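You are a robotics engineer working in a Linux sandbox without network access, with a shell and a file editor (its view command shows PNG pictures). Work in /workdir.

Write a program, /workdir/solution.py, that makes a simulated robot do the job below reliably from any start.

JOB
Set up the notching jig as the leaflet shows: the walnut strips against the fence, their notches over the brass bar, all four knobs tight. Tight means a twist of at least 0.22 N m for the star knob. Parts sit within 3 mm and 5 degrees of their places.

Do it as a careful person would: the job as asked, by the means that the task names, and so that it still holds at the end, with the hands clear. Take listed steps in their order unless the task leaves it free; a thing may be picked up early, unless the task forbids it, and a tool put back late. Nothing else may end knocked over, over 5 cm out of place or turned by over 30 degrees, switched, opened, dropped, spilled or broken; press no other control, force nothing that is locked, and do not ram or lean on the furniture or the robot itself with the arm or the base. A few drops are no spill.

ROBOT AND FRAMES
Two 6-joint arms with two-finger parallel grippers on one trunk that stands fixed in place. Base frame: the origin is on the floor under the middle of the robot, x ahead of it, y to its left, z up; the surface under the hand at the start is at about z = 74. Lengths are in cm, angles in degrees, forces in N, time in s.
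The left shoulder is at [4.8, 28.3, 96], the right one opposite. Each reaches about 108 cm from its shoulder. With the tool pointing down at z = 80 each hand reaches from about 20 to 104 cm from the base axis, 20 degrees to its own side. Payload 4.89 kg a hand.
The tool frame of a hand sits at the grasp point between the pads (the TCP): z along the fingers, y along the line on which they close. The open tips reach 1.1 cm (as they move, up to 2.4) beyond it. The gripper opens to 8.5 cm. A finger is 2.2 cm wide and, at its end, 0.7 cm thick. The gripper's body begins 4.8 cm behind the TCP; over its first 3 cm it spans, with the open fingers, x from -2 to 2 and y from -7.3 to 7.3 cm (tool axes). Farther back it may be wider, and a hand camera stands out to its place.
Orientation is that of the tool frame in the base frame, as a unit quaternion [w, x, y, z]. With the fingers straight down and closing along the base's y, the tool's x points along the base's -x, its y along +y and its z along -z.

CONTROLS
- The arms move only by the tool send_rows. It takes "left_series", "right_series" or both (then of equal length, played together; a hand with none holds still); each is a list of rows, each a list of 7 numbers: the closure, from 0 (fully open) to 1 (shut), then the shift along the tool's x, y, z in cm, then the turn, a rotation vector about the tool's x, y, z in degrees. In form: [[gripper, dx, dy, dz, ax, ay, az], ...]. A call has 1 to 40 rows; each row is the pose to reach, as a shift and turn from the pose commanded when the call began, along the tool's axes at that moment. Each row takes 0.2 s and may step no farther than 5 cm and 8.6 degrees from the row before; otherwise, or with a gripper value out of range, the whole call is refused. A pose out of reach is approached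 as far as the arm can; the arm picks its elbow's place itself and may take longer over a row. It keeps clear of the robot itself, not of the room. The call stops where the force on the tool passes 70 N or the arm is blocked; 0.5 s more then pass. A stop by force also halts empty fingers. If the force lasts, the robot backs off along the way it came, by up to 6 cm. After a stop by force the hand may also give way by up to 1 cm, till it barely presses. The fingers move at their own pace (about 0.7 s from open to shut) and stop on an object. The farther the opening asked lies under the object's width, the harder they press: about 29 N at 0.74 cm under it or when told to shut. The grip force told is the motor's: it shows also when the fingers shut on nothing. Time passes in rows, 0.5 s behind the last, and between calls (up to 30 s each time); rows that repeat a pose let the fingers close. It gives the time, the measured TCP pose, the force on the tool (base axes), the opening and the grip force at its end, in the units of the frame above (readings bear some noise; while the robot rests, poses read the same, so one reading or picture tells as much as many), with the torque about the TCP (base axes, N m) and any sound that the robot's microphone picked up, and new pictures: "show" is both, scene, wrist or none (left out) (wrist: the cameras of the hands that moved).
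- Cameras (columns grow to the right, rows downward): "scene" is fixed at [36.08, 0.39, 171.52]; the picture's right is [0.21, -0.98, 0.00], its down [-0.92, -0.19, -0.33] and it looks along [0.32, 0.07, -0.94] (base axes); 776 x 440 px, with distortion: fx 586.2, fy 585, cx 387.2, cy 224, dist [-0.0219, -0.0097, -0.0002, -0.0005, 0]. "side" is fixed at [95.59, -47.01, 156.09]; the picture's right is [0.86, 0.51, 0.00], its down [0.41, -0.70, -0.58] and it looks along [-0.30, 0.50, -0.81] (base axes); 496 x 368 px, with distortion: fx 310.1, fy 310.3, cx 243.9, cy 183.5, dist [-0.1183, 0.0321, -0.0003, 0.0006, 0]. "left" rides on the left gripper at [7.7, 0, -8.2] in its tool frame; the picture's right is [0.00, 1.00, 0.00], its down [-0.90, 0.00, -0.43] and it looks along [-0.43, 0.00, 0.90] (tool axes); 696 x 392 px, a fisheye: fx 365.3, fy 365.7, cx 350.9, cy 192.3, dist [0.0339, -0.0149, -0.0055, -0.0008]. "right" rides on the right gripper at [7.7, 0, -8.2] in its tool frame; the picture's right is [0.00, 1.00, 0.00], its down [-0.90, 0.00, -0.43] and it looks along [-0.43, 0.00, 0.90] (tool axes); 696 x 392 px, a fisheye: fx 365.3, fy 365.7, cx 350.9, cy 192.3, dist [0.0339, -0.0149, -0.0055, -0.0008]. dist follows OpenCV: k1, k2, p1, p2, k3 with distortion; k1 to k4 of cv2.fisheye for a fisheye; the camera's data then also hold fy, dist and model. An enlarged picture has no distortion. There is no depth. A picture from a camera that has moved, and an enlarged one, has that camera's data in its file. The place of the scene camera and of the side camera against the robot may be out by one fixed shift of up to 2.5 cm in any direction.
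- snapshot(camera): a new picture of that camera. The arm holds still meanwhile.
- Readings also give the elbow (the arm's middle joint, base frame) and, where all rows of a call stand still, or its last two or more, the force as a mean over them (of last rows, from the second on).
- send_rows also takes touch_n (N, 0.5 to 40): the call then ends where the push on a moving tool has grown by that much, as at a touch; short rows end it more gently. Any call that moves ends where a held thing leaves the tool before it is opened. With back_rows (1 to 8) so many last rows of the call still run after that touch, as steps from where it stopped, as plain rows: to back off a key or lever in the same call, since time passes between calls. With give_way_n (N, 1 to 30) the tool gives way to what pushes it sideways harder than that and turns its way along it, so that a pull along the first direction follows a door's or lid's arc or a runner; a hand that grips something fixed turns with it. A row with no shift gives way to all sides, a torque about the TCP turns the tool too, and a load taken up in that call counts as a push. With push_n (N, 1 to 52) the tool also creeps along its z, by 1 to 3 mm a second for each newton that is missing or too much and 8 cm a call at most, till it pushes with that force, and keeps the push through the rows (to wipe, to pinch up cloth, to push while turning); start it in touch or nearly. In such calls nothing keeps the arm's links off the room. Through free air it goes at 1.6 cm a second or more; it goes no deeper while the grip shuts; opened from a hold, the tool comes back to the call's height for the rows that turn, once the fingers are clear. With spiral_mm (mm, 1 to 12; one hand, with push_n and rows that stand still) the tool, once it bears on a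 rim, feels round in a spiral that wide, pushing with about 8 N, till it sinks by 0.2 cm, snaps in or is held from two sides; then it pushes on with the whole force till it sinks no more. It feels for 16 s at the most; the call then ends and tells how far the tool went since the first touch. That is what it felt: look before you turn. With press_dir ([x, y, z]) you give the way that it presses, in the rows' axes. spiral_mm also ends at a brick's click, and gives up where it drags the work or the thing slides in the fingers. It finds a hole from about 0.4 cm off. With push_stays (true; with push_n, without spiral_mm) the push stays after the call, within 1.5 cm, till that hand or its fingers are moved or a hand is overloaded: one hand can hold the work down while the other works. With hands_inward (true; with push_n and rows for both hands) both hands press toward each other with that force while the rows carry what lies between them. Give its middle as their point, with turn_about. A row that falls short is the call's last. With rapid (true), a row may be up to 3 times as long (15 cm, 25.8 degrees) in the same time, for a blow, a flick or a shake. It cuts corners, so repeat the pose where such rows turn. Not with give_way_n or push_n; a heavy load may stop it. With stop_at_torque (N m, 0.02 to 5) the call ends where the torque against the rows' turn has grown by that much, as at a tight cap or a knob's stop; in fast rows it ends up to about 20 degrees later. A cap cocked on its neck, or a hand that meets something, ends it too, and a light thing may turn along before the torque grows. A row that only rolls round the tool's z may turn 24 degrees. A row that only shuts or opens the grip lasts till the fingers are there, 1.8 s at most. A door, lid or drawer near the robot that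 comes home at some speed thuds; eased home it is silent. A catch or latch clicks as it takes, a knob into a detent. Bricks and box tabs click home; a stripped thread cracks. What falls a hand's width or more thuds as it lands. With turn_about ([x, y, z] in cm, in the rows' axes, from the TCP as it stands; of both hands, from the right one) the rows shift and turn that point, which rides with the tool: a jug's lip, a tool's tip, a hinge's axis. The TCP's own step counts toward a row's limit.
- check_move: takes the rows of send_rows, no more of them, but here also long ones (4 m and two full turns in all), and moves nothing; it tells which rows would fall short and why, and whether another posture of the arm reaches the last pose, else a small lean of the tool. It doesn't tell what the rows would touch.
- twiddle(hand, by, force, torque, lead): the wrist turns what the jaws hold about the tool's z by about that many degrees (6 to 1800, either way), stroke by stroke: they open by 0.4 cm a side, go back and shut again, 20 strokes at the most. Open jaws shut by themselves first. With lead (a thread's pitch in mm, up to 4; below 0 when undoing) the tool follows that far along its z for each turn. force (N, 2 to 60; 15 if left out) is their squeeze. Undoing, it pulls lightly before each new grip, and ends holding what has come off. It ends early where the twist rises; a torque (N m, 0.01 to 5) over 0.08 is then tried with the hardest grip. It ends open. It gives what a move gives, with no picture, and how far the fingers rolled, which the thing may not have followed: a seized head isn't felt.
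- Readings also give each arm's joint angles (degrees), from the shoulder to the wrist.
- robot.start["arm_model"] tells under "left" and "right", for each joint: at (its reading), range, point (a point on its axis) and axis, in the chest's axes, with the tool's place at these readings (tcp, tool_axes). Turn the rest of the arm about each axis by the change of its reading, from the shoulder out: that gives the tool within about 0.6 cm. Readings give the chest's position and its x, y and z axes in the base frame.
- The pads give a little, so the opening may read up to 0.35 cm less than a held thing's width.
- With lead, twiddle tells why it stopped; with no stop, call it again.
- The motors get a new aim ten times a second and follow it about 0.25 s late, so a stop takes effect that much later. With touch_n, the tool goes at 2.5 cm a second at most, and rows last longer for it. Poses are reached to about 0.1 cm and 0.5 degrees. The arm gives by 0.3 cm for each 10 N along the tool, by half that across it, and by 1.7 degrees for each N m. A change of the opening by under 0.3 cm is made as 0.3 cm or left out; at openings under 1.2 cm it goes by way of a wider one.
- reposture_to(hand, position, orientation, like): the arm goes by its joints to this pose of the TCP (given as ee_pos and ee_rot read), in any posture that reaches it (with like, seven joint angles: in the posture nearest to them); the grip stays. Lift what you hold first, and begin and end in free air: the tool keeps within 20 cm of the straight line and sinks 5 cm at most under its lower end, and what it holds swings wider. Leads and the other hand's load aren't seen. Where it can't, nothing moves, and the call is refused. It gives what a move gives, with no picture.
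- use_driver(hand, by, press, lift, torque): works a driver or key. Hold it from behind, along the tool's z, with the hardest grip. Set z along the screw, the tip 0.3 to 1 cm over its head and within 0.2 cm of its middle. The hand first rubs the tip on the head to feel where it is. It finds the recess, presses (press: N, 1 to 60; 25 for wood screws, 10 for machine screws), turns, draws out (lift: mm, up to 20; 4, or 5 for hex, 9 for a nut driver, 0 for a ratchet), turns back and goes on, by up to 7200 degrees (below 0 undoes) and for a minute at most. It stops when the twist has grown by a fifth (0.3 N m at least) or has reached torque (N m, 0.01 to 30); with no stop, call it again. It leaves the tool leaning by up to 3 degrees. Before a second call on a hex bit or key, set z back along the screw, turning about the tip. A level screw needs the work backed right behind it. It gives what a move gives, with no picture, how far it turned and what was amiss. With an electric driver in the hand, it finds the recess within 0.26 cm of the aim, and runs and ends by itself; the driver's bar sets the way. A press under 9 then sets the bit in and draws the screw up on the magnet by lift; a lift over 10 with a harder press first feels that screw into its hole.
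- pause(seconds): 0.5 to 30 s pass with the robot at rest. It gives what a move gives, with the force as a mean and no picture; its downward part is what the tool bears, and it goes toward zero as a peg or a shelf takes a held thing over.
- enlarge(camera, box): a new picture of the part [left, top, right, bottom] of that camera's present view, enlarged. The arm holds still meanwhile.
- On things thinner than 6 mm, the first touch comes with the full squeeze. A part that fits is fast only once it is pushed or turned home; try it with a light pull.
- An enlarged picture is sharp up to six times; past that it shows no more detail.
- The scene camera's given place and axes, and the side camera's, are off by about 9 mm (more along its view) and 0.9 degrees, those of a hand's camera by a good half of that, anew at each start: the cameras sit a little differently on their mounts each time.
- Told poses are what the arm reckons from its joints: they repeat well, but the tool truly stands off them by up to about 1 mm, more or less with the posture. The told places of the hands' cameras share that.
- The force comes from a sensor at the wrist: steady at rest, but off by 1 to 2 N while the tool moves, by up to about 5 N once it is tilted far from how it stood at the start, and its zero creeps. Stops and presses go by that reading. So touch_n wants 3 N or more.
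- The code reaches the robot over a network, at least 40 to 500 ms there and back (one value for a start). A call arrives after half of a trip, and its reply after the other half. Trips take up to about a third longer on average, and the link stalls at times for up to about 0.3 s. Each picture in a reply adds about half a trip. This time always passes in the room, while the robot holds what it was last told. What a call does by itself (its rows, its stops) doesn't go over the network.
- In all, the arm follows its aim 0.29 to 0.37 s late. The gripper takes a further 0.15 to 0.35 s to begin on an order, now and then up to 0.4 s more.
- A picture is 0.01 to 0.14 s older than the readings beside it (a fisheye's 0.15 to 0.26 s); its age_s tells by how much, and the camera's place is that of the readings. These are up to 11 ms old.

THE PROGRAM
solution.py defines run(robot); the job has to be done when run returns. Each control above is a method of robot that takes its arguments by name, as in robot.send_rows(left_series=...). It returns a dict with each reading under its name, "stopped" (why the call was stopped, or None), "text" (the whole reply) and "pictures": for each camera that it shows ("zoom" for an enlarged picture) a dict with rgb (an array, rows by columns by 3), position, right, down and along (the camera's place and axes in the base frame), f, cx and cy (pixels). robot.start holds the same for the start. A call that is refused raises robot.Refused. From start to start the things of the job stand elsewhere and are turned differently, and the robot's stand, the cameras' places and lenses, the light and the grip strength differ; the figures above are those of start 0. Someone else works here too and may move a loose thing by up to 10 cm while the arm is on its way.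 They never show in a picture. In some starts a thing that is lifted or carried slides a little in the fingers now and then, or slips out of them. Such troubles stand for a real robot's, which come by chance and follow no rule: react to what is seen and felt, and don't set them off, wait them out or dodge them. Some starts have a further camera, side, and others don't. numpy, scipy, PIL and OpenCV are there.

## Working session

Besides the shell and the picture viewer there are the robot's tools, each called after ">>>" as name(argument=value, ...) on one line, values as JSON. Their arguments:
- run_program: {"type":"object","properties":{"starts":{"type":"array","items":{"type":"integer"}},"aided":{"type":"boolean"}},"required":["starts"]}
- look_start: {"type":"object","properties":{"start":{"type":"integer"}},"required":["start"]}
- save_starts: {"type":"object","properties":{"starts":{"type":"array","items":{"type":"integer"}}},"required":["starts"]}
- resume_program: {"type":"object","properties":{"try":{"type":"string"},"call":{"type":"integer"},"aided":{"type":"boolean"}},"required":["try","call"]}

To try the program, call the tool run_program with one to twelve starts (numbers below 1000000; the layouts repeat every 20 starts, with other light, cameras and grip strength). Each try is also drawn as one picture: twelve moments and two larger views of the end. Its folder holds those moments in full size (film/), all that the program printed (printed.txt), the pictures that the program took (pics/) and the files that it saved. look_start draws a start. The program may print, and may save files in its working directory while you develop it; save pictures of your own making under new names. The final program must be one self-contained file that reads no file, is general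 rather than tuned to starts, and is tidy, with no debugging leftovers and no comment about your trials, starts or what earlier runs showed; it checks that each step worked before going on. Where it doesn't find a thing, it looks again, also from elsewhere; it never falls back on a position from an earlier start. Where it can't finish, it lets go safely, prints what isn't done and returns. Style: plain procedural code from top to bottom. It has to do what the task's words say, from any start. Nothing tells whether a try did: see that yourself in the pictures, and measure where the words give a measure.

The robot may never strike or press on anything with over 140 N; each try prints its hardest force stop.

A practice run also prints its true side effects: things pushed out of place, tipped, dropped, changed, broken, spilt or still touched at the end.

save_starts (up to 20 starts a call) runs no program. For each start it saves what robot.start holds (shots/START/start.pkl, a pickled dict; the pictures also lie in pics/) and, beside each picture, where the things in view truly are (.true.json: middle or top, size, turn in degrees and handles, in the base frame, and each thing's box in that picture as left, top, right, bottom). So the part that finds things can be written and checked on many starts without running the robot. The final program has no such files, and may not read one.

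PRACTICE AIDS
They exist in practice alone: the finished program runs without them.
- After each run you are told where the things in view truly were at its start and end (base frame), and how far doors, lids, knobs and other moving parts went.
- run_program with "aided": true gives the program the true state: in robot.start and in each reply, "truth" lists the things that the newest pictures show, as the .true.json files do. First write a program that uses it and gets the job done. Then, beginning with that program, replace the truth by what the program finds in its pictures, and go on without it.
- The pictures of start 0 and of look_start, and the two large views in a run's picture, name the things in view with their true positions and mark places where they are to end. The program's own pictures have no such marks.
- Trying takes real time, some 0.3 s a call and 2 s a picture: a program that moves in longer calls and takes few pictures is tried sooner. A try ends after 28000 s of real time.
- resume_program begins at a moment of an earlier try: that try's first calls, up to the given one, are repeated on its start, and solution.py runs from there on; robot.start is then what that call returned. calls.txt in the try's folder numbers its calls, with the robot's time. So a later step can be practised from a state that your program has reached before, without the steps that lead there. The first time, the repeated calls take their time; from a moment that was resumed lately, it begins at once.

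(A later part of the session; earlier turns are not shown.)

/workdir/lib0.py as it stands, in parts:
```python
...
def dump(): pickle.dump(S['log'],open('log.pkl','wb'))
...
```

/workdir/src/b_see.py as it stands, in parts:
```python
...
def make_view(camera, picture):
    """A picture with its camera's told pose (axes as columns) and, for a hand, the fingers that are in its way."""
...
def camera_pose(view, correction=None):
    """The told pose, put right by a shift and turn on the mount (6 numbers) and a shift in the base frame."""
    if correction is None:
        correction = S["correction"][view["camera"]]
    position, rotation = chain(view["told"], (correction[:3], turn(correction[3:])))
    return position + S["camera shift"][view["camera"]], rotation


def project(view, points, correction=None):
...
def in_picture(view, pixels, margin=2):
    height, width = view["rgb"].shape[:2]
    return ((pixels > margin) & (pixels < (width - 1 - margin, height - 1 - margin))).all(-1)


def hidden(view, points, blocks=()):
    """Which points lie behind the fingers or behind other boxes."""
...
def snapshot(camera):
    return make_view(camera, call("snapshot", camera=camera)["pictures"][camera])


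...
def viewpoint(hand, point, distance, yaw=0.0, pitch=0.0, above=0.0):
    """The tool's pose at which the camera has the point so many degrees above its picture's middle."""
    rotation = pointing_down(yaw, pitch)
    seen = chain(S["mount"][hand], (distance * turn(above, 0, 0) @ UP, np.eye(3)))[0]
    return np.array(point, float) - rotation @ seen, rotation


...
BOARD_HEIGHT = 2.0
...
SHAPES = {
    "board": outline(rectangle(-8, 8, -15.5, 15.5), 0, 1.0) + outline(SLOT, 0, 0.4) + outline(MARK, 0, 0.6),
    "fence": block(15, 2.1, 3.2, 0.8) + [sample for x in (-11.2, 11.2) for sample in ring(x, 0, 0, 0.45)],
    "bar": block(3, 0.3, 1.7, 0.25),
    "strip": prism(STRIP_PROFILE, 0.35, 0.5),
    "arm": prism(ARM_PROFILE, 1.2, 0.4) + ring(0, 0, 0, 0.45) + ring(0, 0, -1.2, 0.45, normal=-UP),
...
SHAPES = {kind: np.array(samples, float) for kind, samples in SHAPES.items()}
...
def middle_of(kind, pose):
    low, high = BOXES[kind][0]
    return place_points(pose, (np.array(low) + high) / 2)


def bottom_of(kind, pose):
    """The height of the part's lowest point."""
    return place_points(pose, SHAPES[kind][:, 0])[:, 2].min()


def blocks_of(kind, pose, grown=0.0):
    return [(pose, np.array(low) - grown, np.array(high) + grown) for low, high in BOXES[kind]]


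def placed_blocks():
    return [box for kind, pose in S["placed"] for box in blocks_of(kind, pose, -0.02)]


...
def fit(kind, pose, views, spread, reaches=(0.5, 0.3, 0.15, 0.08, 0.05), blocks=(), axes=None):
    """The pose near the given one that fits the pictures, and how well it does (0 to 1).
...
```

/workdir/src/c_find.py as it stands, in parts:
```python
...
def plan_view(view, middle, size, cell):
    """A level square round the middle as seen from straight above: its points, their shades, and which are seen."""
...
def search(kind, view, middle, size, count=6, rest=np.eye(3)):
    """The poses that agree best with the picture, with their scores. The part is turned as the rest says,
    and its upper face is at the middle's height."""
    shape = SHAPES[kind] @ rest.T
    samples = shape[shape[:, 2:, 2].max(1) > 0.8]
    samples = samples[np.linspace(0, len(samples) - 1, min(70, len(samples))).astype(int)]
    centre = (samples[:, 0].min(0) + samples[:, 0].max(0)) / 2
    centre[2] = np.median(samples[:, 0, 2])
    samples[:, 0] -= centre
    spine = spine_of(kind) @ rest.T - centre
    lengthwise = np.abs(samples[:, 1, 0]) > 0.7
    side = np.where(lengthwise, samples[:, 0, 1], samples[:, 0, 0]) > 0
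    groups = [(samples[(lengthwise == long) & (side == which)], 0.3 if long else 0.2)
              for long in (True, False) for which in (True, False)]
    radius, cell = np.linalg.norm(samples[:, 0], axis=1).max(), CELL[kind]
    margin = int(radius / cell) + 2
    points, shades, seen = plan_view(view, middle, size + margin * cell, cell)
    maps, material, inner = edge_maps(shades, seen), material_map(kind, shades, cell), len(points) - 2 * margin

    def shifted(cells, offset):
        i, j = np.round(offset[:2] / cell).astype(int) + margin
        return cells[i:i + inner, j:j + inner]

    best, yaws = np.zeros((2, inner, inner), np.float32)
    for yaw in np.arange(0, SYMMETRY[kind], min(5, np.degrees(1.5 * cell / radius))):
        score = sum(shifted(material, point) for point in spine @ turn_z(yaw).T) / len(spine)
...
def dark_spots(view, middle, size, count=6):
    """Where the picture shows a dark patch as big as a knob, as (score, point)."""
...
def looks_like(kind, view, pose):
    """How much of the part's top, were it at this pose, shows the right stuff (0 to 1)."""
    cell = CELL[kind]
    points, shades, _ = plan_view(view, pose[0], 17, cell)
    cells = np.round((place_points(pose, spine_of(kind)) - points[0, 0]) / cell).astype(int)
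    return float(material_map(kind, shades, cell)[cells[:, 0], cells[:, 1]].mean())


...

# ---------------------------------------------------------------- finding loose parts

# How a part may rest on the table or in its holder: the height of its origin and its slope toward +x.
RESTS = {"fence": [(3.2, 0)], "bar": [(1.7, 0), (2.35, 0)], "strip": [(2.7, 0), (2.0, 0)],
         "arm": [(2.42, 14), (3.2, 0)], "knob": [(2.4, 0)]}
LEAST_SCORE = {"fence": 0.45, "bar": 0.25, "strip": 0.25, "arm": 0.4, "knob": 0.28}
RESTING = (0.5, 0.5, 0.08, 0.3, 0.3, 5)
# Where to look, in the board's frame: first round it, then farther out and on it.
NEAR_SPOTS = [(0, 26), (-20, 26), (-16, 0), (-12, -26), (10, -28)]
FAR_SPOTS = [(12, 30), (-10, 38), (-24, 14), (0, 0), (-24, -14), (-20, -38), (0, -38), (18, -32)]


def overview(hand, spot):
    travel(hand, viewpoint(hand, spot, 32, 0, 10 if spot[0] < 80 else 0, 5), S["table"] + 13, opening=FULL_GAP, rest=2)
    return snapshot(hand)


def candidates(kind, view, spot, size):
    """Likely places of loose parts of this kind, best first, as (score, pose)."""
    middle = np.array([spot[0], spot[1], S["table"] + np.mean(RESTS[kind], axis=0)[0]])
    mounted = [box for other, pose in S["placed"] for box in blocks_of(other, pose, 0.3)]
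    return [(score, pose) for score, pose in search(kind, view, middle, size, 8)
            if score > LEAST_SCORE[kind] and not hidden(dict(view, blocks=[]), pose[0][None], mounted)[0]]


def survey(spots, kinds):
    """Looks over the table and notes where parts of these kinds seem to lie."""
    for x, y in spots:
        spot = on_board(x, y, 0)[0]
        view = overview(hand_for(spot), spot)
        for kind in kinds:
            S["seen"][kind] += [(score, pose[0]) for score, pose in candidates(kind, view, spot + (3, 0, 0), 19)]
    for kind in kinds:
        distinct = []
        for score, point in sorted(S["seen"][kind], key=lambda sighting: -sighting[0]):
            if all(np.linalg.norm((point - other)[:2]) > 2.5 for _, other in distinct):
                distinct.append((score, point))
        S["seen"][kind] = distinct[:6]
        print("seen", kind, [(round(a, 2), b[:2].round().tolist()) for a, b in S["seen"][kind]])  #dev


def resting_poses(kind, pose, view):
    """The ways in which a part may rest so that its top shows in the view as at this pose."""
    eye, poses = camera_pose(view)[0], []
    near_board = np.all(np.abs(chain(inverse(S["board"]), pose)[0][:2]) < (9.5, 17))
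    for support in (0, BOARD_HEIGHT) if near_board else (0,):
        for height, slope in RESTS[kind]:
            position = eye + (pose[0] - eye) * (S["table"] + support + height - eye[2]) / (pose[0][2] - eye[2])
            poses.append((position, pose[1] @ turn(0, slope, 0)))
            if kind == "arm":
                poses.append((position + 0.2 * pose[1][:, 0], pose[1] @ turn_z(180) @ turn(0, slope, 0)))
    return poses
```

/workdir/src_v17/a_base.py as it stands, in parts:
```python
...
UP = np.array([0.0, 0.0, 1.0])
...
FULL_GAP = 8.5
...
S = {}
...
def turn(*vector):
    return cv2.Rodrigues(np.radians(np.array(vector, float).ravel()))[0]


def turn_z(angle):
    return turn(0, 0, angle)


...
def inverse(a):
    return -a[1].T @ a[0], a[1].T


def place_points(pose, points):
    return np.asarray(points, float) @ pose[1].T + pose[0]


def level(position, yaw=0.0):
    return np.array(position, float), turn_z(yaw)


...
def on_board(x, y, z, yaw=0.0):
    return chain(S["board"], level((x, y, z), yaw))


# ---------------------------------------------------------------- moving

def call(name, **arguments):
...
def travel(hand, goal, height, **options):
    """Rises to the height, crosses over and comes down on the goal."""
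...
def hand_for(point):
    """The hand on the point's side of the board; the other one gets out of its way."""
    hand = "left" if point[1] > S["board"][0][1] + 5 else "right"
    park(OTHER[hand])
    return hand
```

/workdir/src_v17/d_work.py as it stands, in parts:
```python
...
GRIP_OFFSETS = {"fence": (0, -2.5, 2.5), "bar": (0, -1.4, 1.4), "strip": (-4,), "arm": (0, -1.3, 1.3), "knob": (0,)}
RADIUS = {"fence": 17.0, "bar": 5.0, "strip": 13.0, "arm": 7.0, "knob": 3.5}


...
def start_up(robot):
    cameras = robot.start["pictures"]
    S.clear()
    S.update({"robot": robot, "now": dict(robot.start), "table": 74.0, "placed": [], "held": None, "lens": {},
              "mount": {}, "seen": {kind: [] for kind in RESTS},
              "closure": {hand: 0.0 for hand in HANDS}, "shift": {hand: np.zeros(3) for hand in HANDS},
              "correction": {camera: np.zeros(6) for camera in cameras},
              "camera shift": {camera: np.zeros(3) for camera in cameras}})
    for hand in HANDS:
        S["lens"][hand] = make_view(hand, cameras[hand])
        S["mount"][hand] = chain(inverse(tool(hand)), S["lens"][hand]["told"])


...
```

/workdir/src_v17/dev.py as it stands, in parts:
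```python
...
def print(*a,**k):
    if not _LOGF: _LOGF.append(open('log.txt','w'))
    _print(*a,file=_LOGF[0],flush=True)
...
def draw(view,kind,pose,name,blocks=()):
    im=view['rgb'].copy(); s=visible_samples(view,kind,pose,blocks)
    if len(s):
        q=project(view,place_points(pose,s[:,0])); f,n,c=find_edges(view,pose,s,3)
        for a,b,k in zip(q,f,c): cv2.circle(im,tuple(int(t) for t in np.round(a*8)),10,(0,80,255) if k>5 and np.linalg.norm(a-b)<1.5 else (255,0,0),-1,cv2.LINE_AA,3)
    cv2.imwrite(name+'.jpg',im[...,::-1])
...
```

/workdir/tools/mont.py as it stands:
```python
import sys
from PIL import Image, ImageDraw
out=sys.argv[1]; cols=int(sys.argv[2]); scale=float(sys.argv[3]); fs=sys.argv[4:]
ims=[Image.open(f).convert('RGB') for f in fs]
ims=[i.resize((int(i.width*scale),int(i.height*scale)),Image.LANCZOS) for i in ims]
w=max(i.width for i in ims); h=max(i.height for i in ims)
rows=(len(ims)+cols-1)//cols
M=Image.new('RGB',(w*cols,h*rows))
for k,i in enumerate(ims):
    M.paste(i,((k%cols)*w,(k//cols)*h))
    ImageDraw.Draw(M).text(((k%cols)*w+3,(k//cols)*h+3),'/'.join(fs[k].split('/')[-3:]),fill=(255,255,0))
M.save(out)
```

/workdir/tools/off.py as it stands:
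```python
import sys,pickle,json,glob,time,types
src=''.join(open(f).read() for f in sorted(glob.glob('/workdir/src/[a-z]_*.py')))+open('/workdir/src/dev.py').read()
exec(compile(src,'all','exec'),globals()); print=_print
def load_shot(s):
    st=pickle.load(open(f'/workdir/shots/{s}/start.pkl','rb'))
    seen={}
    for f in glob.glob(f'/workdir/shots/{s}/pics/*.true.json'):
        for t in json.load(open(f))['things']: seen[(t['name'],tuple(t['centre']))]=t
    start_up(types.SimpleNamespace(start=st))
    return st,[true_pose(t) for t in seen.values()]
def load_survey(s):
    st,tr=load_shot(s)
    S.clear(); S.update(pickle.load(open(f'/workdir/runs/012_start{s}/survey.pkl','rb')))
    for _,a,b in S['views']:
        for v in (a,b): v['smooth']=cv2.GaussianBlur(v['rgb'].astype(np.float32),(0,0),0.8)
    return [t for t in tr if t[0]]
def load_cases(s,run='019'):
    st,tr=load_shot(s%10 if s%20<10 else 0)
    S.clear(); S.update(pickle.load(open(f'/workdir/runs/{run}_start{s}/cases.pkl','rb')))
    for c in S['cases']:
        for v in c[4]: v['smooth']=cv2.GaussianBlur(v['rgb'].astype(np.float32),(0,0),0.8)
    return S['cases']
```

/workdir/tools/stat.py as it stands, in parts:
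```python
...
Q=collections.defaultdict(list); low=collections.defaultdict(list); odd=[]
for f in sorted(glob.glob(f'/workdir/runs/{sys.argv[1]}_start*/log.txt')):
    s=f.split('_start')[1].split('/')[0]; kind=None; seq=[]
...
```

```bash
cd /workdir; python3 - <<'E'
import re
p='src/c_find.py'; s=open(p).read()
s=s.replace('''    """The poses that agree best with the picture, with their scores. The part is turned as the rest says,
    and its upper face is at the middle's height."""''','''    """The poses that agree best with the picture, with their scores. The part is turned as the rest says,
    and the lowest point of its shape is at the middle's height."""''')
s=s.replace('''    points, shades, seen = plan_view(view, middle, size + margin * cell, cell)
    maps,''','''    top = middle + (centre[2] - shape[:, 0, 2].min()) * UP
    points, shades, seen = plan_view(view, top, size + margin * cell, cell)
    maps,''')
i=s.index('# ---------------------------------------------------------------- finding loose parts')
s=s[:i]+'''# ---------------------------------------------------------------- finding loose parts

# How a part may rest, as (roll about its length, slope toward +x): the right way up, and fallen over.
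STANDING = {"fence": [(0, 0)], "bar": [(0, 0)], "strip": [(0, 0)], "arm": [(0, 14), (0, 0)], "knob": [(0, 0)]}
FALLEN = {"fence": [(90, 0)], "bar": [(90, 0), (30, 0), (-30, 0)], "strip": [(90, 0), (28, 0), (-28, 0), (180, 0)],
          "arm": [(90, 0), (-90, 0), (180, 0)], "knob": [(54, 0), (90, 0), (135, 0), (180, 0)]}
# How high above the table it may rest: on the table, in a holder, on a holder, on the board, and askew on these.
SUPPORTS = (0, 0.65, 1.3, 2.0, 2.65)
LEAST_SCORE = {"fence": 0.45, "bar": 0.25, "strip": 0.25, "arm": 0.4, "knob": 0.42}
RESTING = (0.5, 0.5, 0.3, 2, 2, 5)
RADIUS = {"fence": 17.0, "bar": 5.0, "strip": 13.0, "arm": 7.0, "knob": 3.5}
# Where to look, in the board's frame: first round it, then farther out and on it.
NEAR_SPOTS = [(0, 26), (-20, 26), (-16, 0), (-12, -26), (10, -28)]
FAR_SPOTS = [(8, 30), (-10, 38), (-24, 14), (0, 0), (-24, -14), (-20, -38), (0, -38), (18, -32)]


def overview(hand, spot):
    travel(hand, viewpoint(hand, spot, 32, 0, 10 if spot[0] < 80 else 0, 5), S["table"] + 13, opening=FULL_GAP, rest=2)
    return snapshot(hand)


def rest_turn(roll, slope):
    return turn(0, slope, 0) @ turn(roll, 0, 0)


def may_lie_at(view, point):
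    """Whether a loose part may lie here: not in the jig, not in the leaflet behind it, not on the next bench."""
    x, y, _ = from_board(point)
    mounted = [box for kind, pose in S["placed"] for box in blocks_of(kind, pose, 0.3)]
    return abs(y) < 50 and not (x > 12 and -14 < y < 26) and not hidden(dict(view, blocks=[]), point[None], mounted)[0]


def candidates(kind, view, spot, size, rests):
    """Likely poses of loose parts of this kind, best first, as (score, pose)."""
    over_board = np.all(np.abs(from_board(spot)[:2]) < (9, 16.5))
    floor = np.array([spot[0], spot[1], S["table"] + (BOARD_HEIGHT if over_board else 0.35)])
    if kind == "knob":
        found = [(score, level(point + 0.75 * UP)) for score, point in dark_spots(view, floor + UP, size)]
    else:
        found = [result for rest in rests for result in search(kind, view, floor, size, 6, rest_turn(*rest))]
    return [(score, pose) for score, pose in sorted(found, key=lambda result: -result[0])
            if score > LEAST_SCORE[kind] and may_lie_at(view, middle_of(kind, pose))]


def survey(spots, rests):
    """Looks over the table and notes where parts seem to lie; rests tells for each kind how they may."""
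    for x, y in spots:
        spot = on_board(x, y, 0)[0]
        view = overview(hand_for(spot), spot)
        for kind in rests:
            S["seen"][kind] += [(score, middle_of(kind, pose))
                                for score, pose in candidates(kind, view, spot + (3, 0, 0), 19, rests[kind])]
    for kind in rests:
        distinct = []
        for score, point in sorted(S["seen"][kind], key=lambda sighting: -sighting[0]):
            if all(np.linalg.norm((point - other)[:2]) > 2.5 for _, other in distinct):
                distinct.append((score, point))
        S["seen"][kind] = distinct[:6]
        print("seen", kind, [(round(a, 2), b[:2].round().tolist()) for a, b in S["seen"][kind]])  #dev


def resting_poses(kind, pose, view):
    """The ways in which a part may rest so that it shows in the view about as at this pose."""
    eye, middle = camera_pose(view)[0], middle_of(kind, pose)
    rotations = [pose[1], turn_z(180) @ pose[1]] if kind in ("strip", "arm") else [pose[1]]
    if kind == "knob":
        rotations = [turn_z(yaw) @ rest_turn(*rest) for rest in STANDING[kind] + FALLEN[kind]
                     for yaw in (range(0, 360, 30) if rest[0] % 180 else (0, 20, 40))]
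    poses = []
    for support in SUPPORTS[::2 if kind == "knob" else 1]:
        for rotation in rotations:
            inner = middle_of(kind, (np.zeros(3), rotation))
            height = S["table"] + support + inner[2] - bottom_of(kind, (np.zeros(3), rotation))
            poses.append((eye + (middle - eye) * (height - eye[2]) / (middle[2] - eye[2]) - inner, rotation))
    return poses


def fit_resting(kind, pose, views, reaches):
    """As fit, for a part whose foot may be hidden in a holder. A pose inside the table does not count."""
    holder = (level((0, 0, bottom_of(kind, pose))), np.array([-200, -200, -5]), np.array([200, 200, 0.5]))
    pose, share = fit(kind, pose, views, RESTING, reaches, placed_blocks() + [holder] * (kind != "knob"))
    return pose, share * (bottom_of(kind, pose) > S["table"] - 0.3)


def best_rest(kind, guesses, views):
    """The pose that fits the pictures best, from any of the guesses, and how well it does."""
    def merit(result):
        return result[1] - 0.03 * (result[0][1][2, 2] < 0.95)

    rough = sorted((fit_resting(kind, guess, views, (0.5, 0.3, 0.15)) for guess in guesses), key=merit)
    return max((fit_resting(kind, pose, views, (0.15, 0.08, 0.05)) for pose, _ in rough[-6:]), key=merit)
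'''
open(p,'w').write(s)
p='src/a_base.py'; s=open(p).read()
s=s.replace('''# ---------------------------------------------------------------- moving
''','''def from_board(point):
    return place_points(inverse(S["board"]), point)


# ---------------------------------------------------------------- moving
''')
open(p,'w').write(s)
p='src/d_work.py'; s=open(p).read()
s=s.replace('''RADIUS = {"fence": 17.0, "bar": 5.0, "strip": 13.0, "arm": 7.0, "knob": 3.5}
''','').replace("for kind in RESTS}","for kind in STANDING}")
open(p,'w').write(s)
E
cat > /tmp/t8.py <<'E'
exec(open('/workdir/tools/off.py').read())
s=int(sys.argv[1]); kinds=sys.argv[2].split(',')
for n,(kind,hand,near,t,views) in enumerate(load_cases(s)):
    if kind not in kinds: continue
    t0=time.time(); c=np.array(t['centre'])
    opts=candidates(kind,views[0],np.array(near),13,STANDING[kind]+FALLEN[kind])
    close=[o for o in opts if np.linalg.norm((middle_of(kind,o[1])-c)[:2])<2.0]
    if not close: print(s,n,kind,'NOT FOUND tilt',t['tilt'],'z',c[2],'off',np.linalg.norm((c-near)[:2]).round(1),[round(o[0],2) for o in opts[:3]]); continue
    t1=time.time()
    g=[p for _,o in close[:4] for p in resting_poses(kind,o,views[0])]
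    pose,q=best_rest(kind,g,views)
    pts=SHAPES[kind][:,0]; ctr=place_points(pose,(pts.min(0)+pts.max(0))/2)
    tilt=np.degrees(np.arccos(pose[1][2,2])); e=np.linalg.norm(ctr-c)
    dt=abs(tilt-t['tilt']); 
    if kind in('bar','fence'): dt=min(dt,abs(180-tilt-t['tilt']))
    print(s,n,kind,f"tilt {t['tilt']:.0f}/{tilt:.0f} z{c[2]} sc{close[0][0]:.2f} rank{[id(o) for o in opts].index(id(close[0]))} q{q:.2f} e{e:.2f} L{looks_like(kind,views[0],pose):.2f} t{t1-t0:.0f}+{time.time()-t1:.0f}", 'BAD' if e>0.3 or dt>8 else '')
    pickle.dump(pose,open(f'/tmp/pose_{s}_{n}.pkl','wb'))
E
nproc; for s in 21 24 26 27 29; do OMP_NUM_THREADS=1 python3 /tmp/t8.py $s fence,bar,strip,arm,knob > /tmp/o$s.txt 2>&1 & done; wait; cat /tmp/o2?.txt | sort -k3,3 -s | awk '{$3="";print}' | cut -c1-90
```

```text
2
21 17  tilt 14/15 z74.8 sc0.67 rank1 q0.95 e0.16 L1.00 t2+1
26 17  tilt 14/15 z74.8 sc0.79 rank0 q0.89 e0.11 L1.00 t2+0
26 18  tilt 90/89 z75.2 sc0.64 rank0 q0.83 e0.06 L1.00 t2+1
26 19  tilt 14/15 z74.8 sc0.78 rank0 q0.91 e0.12 L1.00 t2+0
26 20  tilt 0/1 z75.6 sc0.66 rank0 q0.92 e0.10 L0.98 t1+1
26 21  tilt 90/90 z75.2 sc0.75 rank0 q0.89 e0.10 L1.00 t1+0
27 16  tilt 14/15 z74.8 sc0.81 rank0 q0.88 e0.16 L1.00 t2+1
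27 17  tilt 14/15 z74.8 sc0.73 rank0 q0.82 e0.17 L1.00 t2+1
29 15  tilt 14/15 z74.8 sc0.75 rank0 q0.90 e0.18 L1.00 t3+1
29 16  tilt 180/180 z75.6 sc0.60 rank0 q0.83 e0.05 L1.00 t2+1
29 17  tilt 0/0 z75.6 sc0.69 rank0 q0.85 e0.10 L1.00 t2+1
29 18  tilt 20/20 z75.2 sc0.64 rank0 q0.83 e0.09 L1.00 t2+1
21 3  tilt 0/3 z74.8 sc0.63 rank0 q0.78 e0.06 L1.00 t2+1
21 4  tilt 90/91 z74.3 sc0.81 rank0 q0.74 e0.09 L1.00 t2+1
24 3  tilt 0/30 z74.8 sc0.65 rank0 q0.78 e0.60 L0.04 t3+1 BAD
24 4  tilt 90/97 z74.3 sc0.82 rank0 q0.95 e0.08 L1.00 t2+0
26 3  tilt 0/1 z74.8 sc0.42 rank2 q0.77 e0.17 L1.00 t3+1
26 4  tilt 90/98 z74.3 sc0.77 rank0 q0.98 e0.11 L1.00 t3+1 BAD
27 3  tilt 0/2 z75.5 sc0.50 rank0 q0.89 e1.33 L0.78 t2+1 BAD
27 4  tilt 90/90 z74.3 sc0.79 rank0 q0.96 e0.15 L1.00 t3+1
29 3  tilt 0/2 z74.8 sc0.53 rank1 q0.69 e0.16 L1.00 t2+1
29 4  tilt 90/96 z74.3 sc0.81 rank0 q0.70 e0.20 L1.00 t3+1
21 0  tilt 0/0 z75.6 sc0.71 rank0 q0.94 e0.08 L1.00 t1+0
21 1  tilt 0/1 z75.6 sc0.79 rank0 q0.93 e0.10 L1.00 t1+0
21 2  tilt 0/1 z75.6 sc0.78 rank0 q0.93 e0.08 L1.00 t1+1
24 0  tilt 0/0 z75.6 sc0.68 rank0 q0.94 e0.07 L1.00 t1+0
24 1  tilt 0/1 z75.6 sc0.69 rank0 q0.95 e0.08 L1.00 t1+0
24 2  tilt 0/1 z75.6 sc0.76 rank0 q0.96 e0.07 L1.00 t1+0
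26 0  tilt 0/0 z75.6 sc0.70 rank0 q0.97 e0.09 L1.00 t1+0
26 1  tilt 0/0 z75.6 sc0.73 rank0 q0.93 e0.15 L1.00 t1+0
26 2  tilt 0/1 z75.6 sc0.72 rank0 q0.99 e0.09 L1.00 t1+0
27 0  tilt 0/0 z75.6 sc0.74 rank0 q0.96 e0.10 L1.00 t1+0
27 1  tilt 0/0 z75.6 sc0.75 rank0 q0.94 e0.11 L1.00 t1+0
27 2  tilt 0/0 z75.6 sc0.80 rank0 q0.96 e0.08 L1.00 t1+0
29 0  tilt 0/0 z75.6 sc0.77 rank0 q0.94 e0.14 L1.00 t1+0
29 1  tilt 0/0 z75.6 sc0.71 rank0 q0.97 e0.13 L1.00 t1+0
29 2  tilt 0/0 z75.6 sc0.73 rank0 q0.95 e0.11 L1.00 t1+0
26 22  tilt 0/1 z75.2 sc0.59 rank2 q0.87 e0.12 L0.86 t0+3
26 23  tilt 0/1 z75.2 sc0.65 rank2 q0.90 e0.05 L0.98 t0+3
26 24  tilt 180/179 z75.2 sc0.90 rank1 q0.88 e0.07 L0.93 t0+3
26 25  tilt 180/179 z75.2 sc0.89 rank1 q0.86 e0.09 L0.93 t0+3
26 26  tilt 90/91 z75.7 sc0.86 rank1 q0.74 e0.20 L0.97 t0+3
26 27  tilt 0/1 z75.2 sc0.67 rank1 q0.87 e0.10 L1.00 t0+3
26 28  tilt 152/177 z75.9 sc0.66 rank0 q0.48 e0.29 L0.97 t0+3 BAD
26 29  tilt 0/1 z75.2 sc0.65 rank2 q0.86 e0.10 L1.00 t0+3
26 30  tilt 180/179 z75.2 sc0.64 rank2 q0.83 e0.08 L0.95 t0+3
29 19  tilt 0/1 z75.2 sc0.65 rank3 q0.87 e0.13 L0.93 t0+5
29 20  tilt 180/179 z75.2 sc0.85 rank0 q0.87 e0.06 L0.92 t0+3
29 21  tilt 0/1 z75.2 sc0.66 rank2 q0.88 e0.08 L0.95 t0+3
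29 22  NOT FOUND tilt 90 z 75.7 off 10.9 [0.92, 0.73, 0.45]
29 23  tilt 0/0 z75.2 sc0.68 rank2 q0.88 e0.06 L0.99 t0+3
21 5  tilt 0/1 z75.7 sc0.58 rank7 q0.87 e0.10 L1.00 t7+2
21 6  tilt 1/2 z76.0 sc0.57 rank9 q0.82 e0.10 L1.00 t7+1
21 7  tilt 0/0 z76.2 sc0.41 rank12 q0.96 e0.10 L1.00 t7+1
21 8  tilt 0/0 z75.7 sc0.65 rank4 q0.89 e0.07 L1.00 t4+1
21 9  tilt 1/1 z76.0 sc0.45 rank8 q0.86 e0.16 L1.00 t5+2
21 10  tilt 90/91 z75.5 sc0.55 rank6 q0.93 e0.06 L1.00 t7+1
21 11  tilt 0/0 z75.7 sc0.64 rank1 q0.81 e0.09 L1.00 t5+2
21 12  tilt 1/2 z76.0 sc0.51 rank3 q0.90 e0.12 L1.00 t6+1
21 13  tilt 0/0 z76.2 sc0.59 rank2 q0.97 e0.05 L1.00 t5+1
21 14  tilt 0/1 z75.7 sc0.64 rank0 q0.74 e1.03 L1.00 t5+1 BAD
21 15  tilt 0/1 z75.7 sc0.64 rank0 q0.87 e0.06 L1.00 t5+1
21 16  tilt 0/1 z75.7 sc0.65 rank0 q0.87 e0.05 L1.00 t4+1
24 5  tilt 0/1 z75.7 sc0.62 rank9 q0.80 e0.12 L1.00 t5+1
24 6  tilt 0/1 z75.7 sc0.68 rank5 q0.95 e0.09 L1.00 t6+2
26 5  tilt 0/1 z75.7 sc0.66 rank5 q0.83 e0.08 L1.00 t7+1
26 6  tilt 0/1 z75.7 sc0.65 rank6 q0.96 e0.08 L1.00 t6+1
26 7  tilt 90/0 z75.5 sc0.67 rank2 q0.92 e1.44 L0.94 t6+1 BAD
26 8  tilt 0/1 z75.7 sc0.79 rank0 q0.95 e0.07 L0.99 t4+2
26 9  tilt 1/3 z76.0 sc0.68 rank2 q0.97 e0.16 L0.98 t5+1
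26 10  tilt 1/2 z76.0 sc0.64 rank3 q0.91 e0.16 L0.98 t7+1
26 11  tilt 0/0 z75.7 sc0.58 rank6 q0.79 e0.08 L0.91 t4+1
26 12  tilt 0/0 z75.7 sc0.66 rank2 q0.87 e0.09 L0.99 t6+1
26 13  tilt 90/83 z75.5 sc0.67 rank0 q0.96 e0.14 L0.99 t2+1
26 14  tilt 0/1 z75.7 sc0.70 rank3 q0.91 e0.11 L0.99 t5+1
26 15  tilt 0/91 z75.7 sc0.75 rank0 q0.95 e1.60 L0.99 t6+1 BAD
26 16  tilt 90/24 z75.5 sc0.51 rank3 q0.57 e1.33 L0.39 t5+1 BAD
27 5  tilt 0/0 z75.7 sc0.58 rank9 q0.89 e0.09 L1.00 t7+2
27 6  tilt 1/2 z76.0 sc0.41 rank12 q0.72 e1.46 L0.94 t6+1 BAD
27 7  tilt 1/2 z76.0 sc0.38 rank12 q0.88 e0.10 L1.00 t6+1
27 8  tilt 0/1 z75.7 sc0.65 rank4 q0.88 e0.06 L1.00 t6+1
27 9  tilt 1/2 z76.0 sc0.60 rank5 q0.88 e0.10 L1.00 t5+1
27 10  tilt 0/8 z76.2 sc0.66 rank3 q0.67 e1.79 L0.88 t3+1 BAD
27 11  tilt 0/1 z75.7 sc0.70 rank0 q0.83 e0.02 L1.00 t6+1
27 12  tilt 1/2 z76.0 sc0.34 rank12 q0.93 e0.12 L1.00 t5+1
27 13  tilt 1/2 z76.0 sc0.33 rank14 q0.86 e0.06 L1.00 t6+1
27 14  tilt 0/1 z75.7 sc0.73 rank0 q0.92 e0.07 L1.00 t4+1
27 15  tilt 28/28 z75.7 sc0.70 rank0 q0.85 e0.07 L1.00 t4+1
29 5  tilt 0/0 z75.0 sc0.38 rank8 q0.94 e0.09 L1.00 t8+2
29 6  tilt 0/1 z75.0 sc0.45 rank10 q0.98 e0.15 L1.00 t6+2
29 7  tilt 0/16 z76.2 sc0.53 rank6 q0.83 e0.36 L1.00 t3+1 BAD
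29 8  tilt 0/0 z75.7 sc0.69 rank1 q0.76 e0.11 L1.00 t6+1
29 9  tilt 90/89 z75.5 sc0.51 rank5 q0.89 e0.09 L1.00 t5+1
29 10  tilt 0/0 z75.7 sc0.68 rank1 q0.79 e0.11 L1.00 t5+1
29 11  tilt 1/2 z76.0 sc0.66 rank0 q0.86 e0.12 L1.00 t5+1
29 12  tilt 90/90 z75.5 sc0.67 rank0 q0.94 e0.09 L1.00 t4+1
29 13  tilt 28/29 z75.7 sc0.68 rank0 q0.92 e0.15 L1.00 t6+1
29 14  tilt 90/90 z75.5 sc0.64 rank0 q0.92 e0.07 L1.00 t5+2
```

```bash
cd /workdir; cat > /tmp/v8.py <<'E'
exec(open('/workdir/tools/off.py').read())
fs=[]
for a in sys.argv[1:]:
    s,n=map(int,a.split('#')); kind,hand,near,t,views=load_cases(s)[n]
    pose=pickle.load(open(f'/tmp/pose_{s}_{n}.pkl','rb'))
    for k in (1,2):
        draw(views[k],kind,pose,f'/tmp/v_{s}_{n}_{k}'); fs.append(f'/tmp/v_{s}_{n}_{k}.jpg')
os.system('python3 tools/mont.py /tmp/m.png 4 0.55 '+' '.join(fs))
E
python3 /tmp/v8.py 24#3 27#3 21#14 26#7 26#16 27#6 27#10 29#7
```

```text
(no output)
```

View /tmp/m.png

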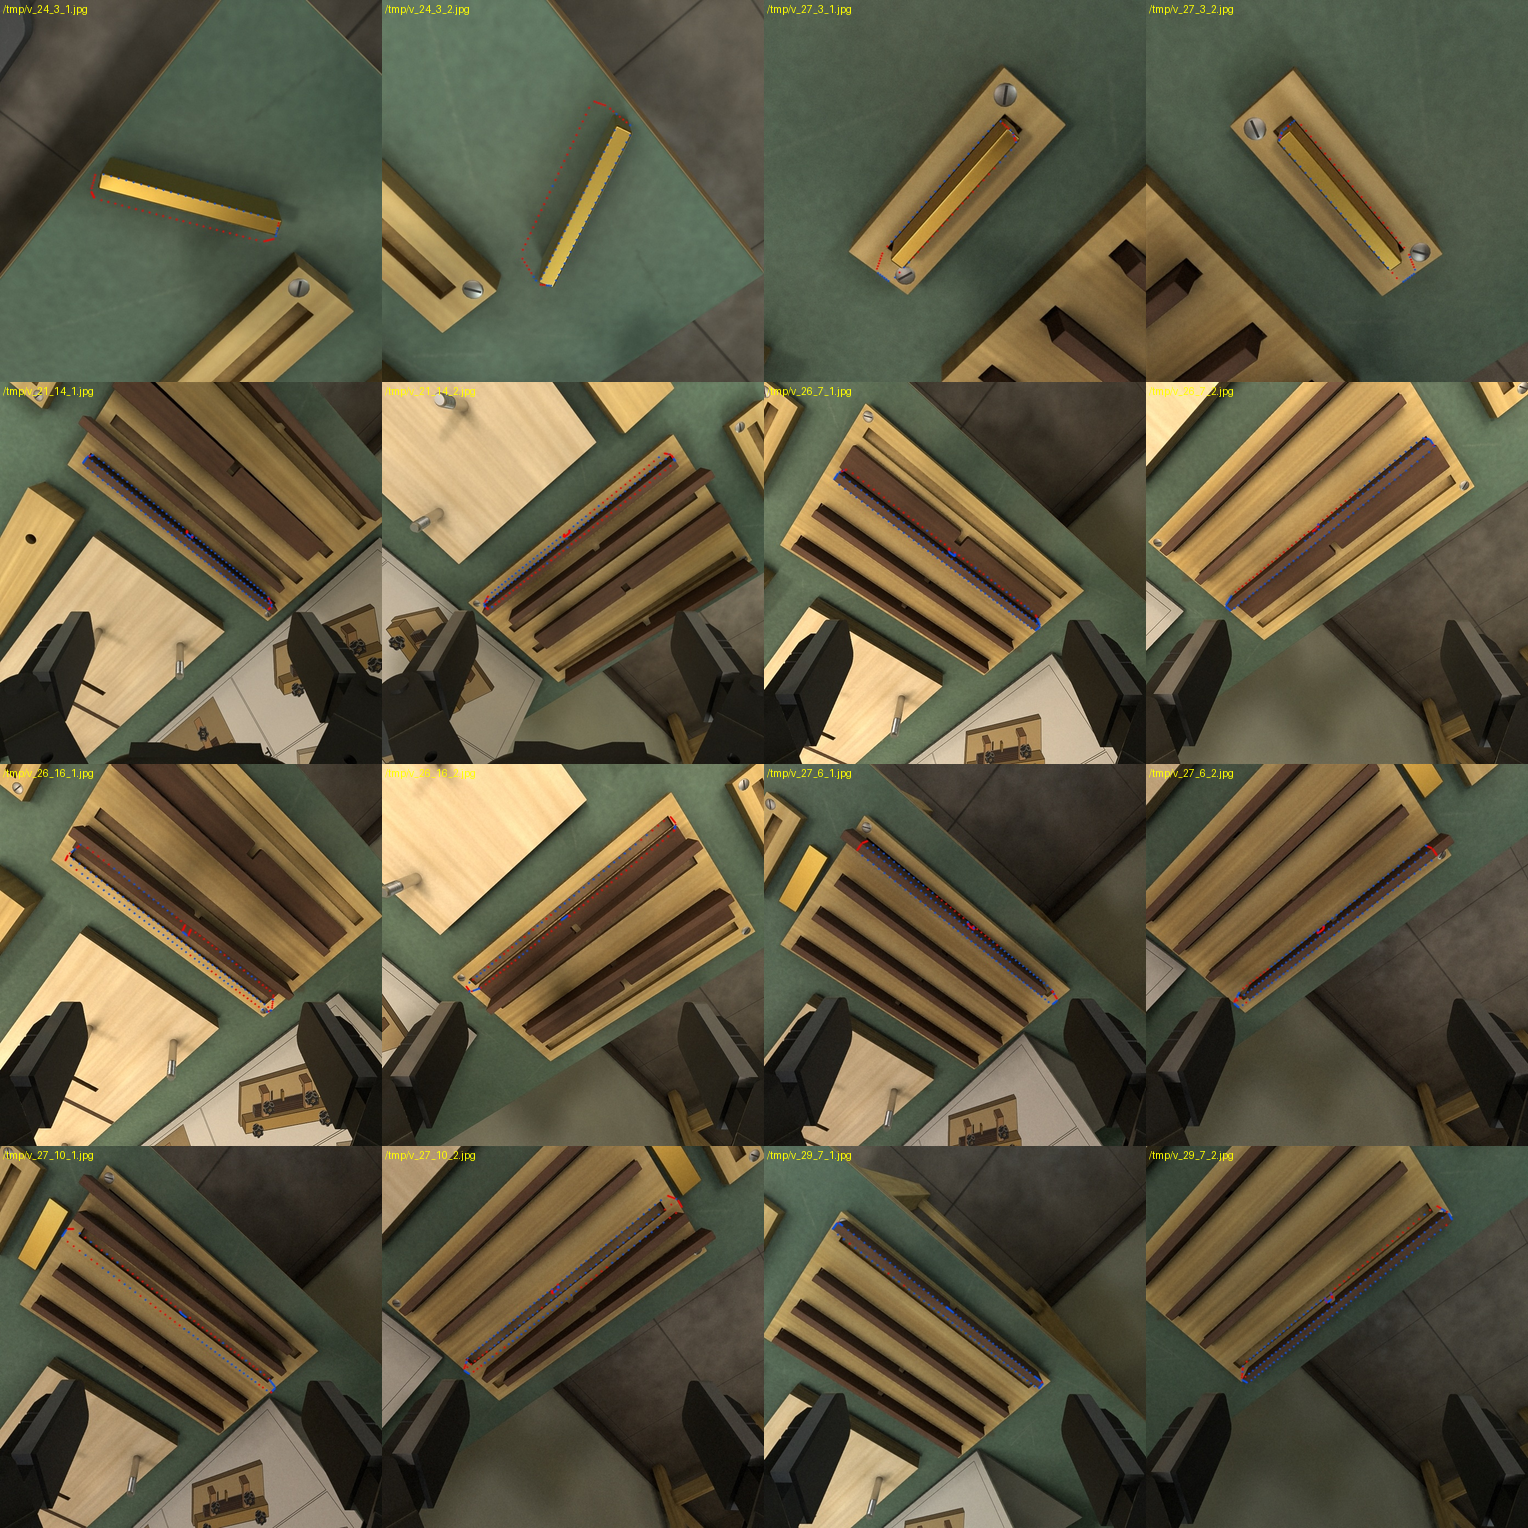

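```bash
cd /workdir; cat > /tmp/t9.py <<'E'
exec(open('/workdir/tools/off.py').read())
import re
from PIL import Image
def loadpic(f):
    j=json.load(open(f[:-4]+'.json')); j['rgb']=np.array(Image.open(f).convert('RGB')); return j
def col(v,pts):
    q=project(v,pts); ok=in_picture(v,q)
    if ok.sum()<3: return None
    c=np.median(cv2.remap(v['smooth'],q[ok][None].astype(np.float32),None,cv2.INTER_LINEAR)[0],0); l=np.log(c+15)
    return f"{c[0]:3.0f} {l[0]-l[1]:.2f} {l[1]-l[2]:.2f}"
for d in sorted(glob.glob('runs/020_start*')+glob.glob('runs/017_start*')):
    if d.endswith('t40'): continue
    log=open(d+'/log.txt').read()
    st=pickle.load(open(d+'/state0.pkl','rb')); S.clear(); S.update(st)
    pics=[(f,json.load(open(f[:-4]+'.json'))) for f in sorted(glob.glob(d+'/pics/*_zoom.png'))]
    out=[]
    for kind,k in(('bar',-1),('strip',1)):
        m=re.findall(r'look #\d+ %s \[([^\]]*)\] y(\S+)'%kind,log)[k]
        pose=level(np.array(m[0].split(),float),float(m[1]))
        near=[(f,j) for f,j in pics if np.linalg.norm((np.array(j['position'])-pose[0])[:2])<13.5 and j['position'][2]<91]
        f,j=min(near,key=lambda a:abs(np.linalg.norm((np.array(a[1]['position'])-pose[0])[:2])-(7.7 if kind=='bar' else 11.7))+abs(a[1]['position'][2]-90)*.3+abs(np.array(a[1]['right'])@pose[1][:,0])*5+abs((np.array(a[1]['position'])-pose[0])@pose[1][:,1]))
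        v=make_view('scene',loadpic(f)); v['camera']='left'
        L=np.linspace(-2.5,2.5,9) if kind=='bar' else np.linspace(-10,-5,9)
        out.append(kind+' '+str(col(v,place_points(pose,[(x,0,0) for x in L]))))
        out.append('wood '+str(col(v,place_points(pose,[(x,y,-1.2) for x in L for y in ((-.9,.9) if kind=='bar' else (-1.7,1.7))]))))
        if kind=='strip': out.append('slot?'+str(col(v,place_points(pose,[(x,3.6,-2) for x in L])))+' / '+str(col(v,place_points(pose,[(x,-3.6,-2) for x in L]))))
    print(d[5:].replace('_start',' '),' | '.join(out))
E
python3 /tmp/t9.py
```

```text
017 0 bar 193 0.17 0.74 | wood  65 -0.11 0.19 | strip  86 0.30 0.26 | wood 100 0.15 0.41 | slot? 63 -0.10 0.20 / 125 0.26 0.38
017 1 bar 165 0.12 0.64 | wood  50 -0.19 0.12 | strip  68 0.22 0.17 | wood 113 0.15 0.39 | slot? 27 0.21 0.24 /  48 0.24 0.21
017 2 bar  90 0.24 0.86 | wood  50 -0.16 0.17 | strip  88 0.25 0.24 | wood  87 0.07 0.35 | slot? 76 -0.14 0.20 /  43 0.18 0.25
017 3 bar 189 0.20 0.75 | wood 142 0.12 0.41 | strip  89 0.21 0.20 | wood 165 0.13 0.44 | slot?134 0.14 0.45 / 121 0.17 0.34
017 5 bar 144 0.19 0.70 | wood  59 -0.10 0.17 | strip  89 0.29 0.22 | wood  99 0.13 0.37 | slot? 75 -0.11 0.18 / 118 0.24 0.37
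017 8 bar 203 0.13 0.65 | wood  57 -0.15 0.13 | strip  89 0.26 0.19 | wood 100 0.04 0.24 | slot? 41 0.27 0.28 /  84 -0.15 0.15
020 4 bar 129 0.24 0.78 | wood  67 -0.08 0.20 | strip 133 0.25 0.38 | wood 190 0.21 0.49 | slot? 61 0.34 0.36 / 148 0.25 0.37
020 41 bar 220 0.15 0.72 | wood  64 -0.16 0.17 | strip  91 0.26 0.23 | wood 155 0.18 0.45 | slot? 36 0.26 0.30 / 123 0.22 0.35
020 42 bar 185 0.21 0.77 | wood  70 -0.18 0.13 | strip 120 0.25 0.20 | wood 209 0.14 0.42 | slot? 59 0.25 0.28 / 161 0.19 0.32
020 43 bar 180 0.16 0.75 | wood 130 0.11 0.39 | strip  85 0.21 0.18 | wood 140 0.13 0.39 | slot? 94 0.15 0.30 /  31 0.19 0.19
020 45 bar 188 0.15 0.69 | wood  78 -0.13 0.13 | strip  82 0.24 0.19 | wood  98 0.04 0.30 | slot?100 0.19 0.33 /  76 -0.15 0.16
020 48 bar 184 0.11 0.70 | wood  56 -0.18 0.16 | strip  84 0.23 0.21 | wood 103 0.02 0.31 | slot?101 0.19 0.33 /  80 -0.17 0.18
020 6 bar 104 0.20 0.74 | wood  43 -0.12 0.15 | strip 102 0.23 0.34 | wood 165 0.17 0.45 | slot? 91 0.22 0.36 / 109 0.23 0.34
020 64 bar 116 0.18 0.73 | wood  55 -0.12 0.15 | strip  91 0.27 0.23 | wood 154 0.16 0.42 | slot? 99 0.20 0.33 /  60 0.25 0.24
020 66 bar  99 0.17 0.72 | wood  45 -0.14 0.14 | strip  89 0.25 0.20 | wood 148 0.16 0.40 | slot?101 0.19 0.33 /  34 0.24 0.25
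020 7 bar 216 0.21 0.77 | wood 151 0.14 0.41 | strip  91 0.25 0.21 | wood 157 0.15 0.43 | slot? 39 0.26 0.28 / 120 0.20 0.32
020 9 bar  92 0.22 0.85 | wood  52 -0.14 0.21 | strip  88 0.27 0.26 | wood 147 0.17 0.47 | slot?103 0.20 0.39 /  61 0.24 0.28
```

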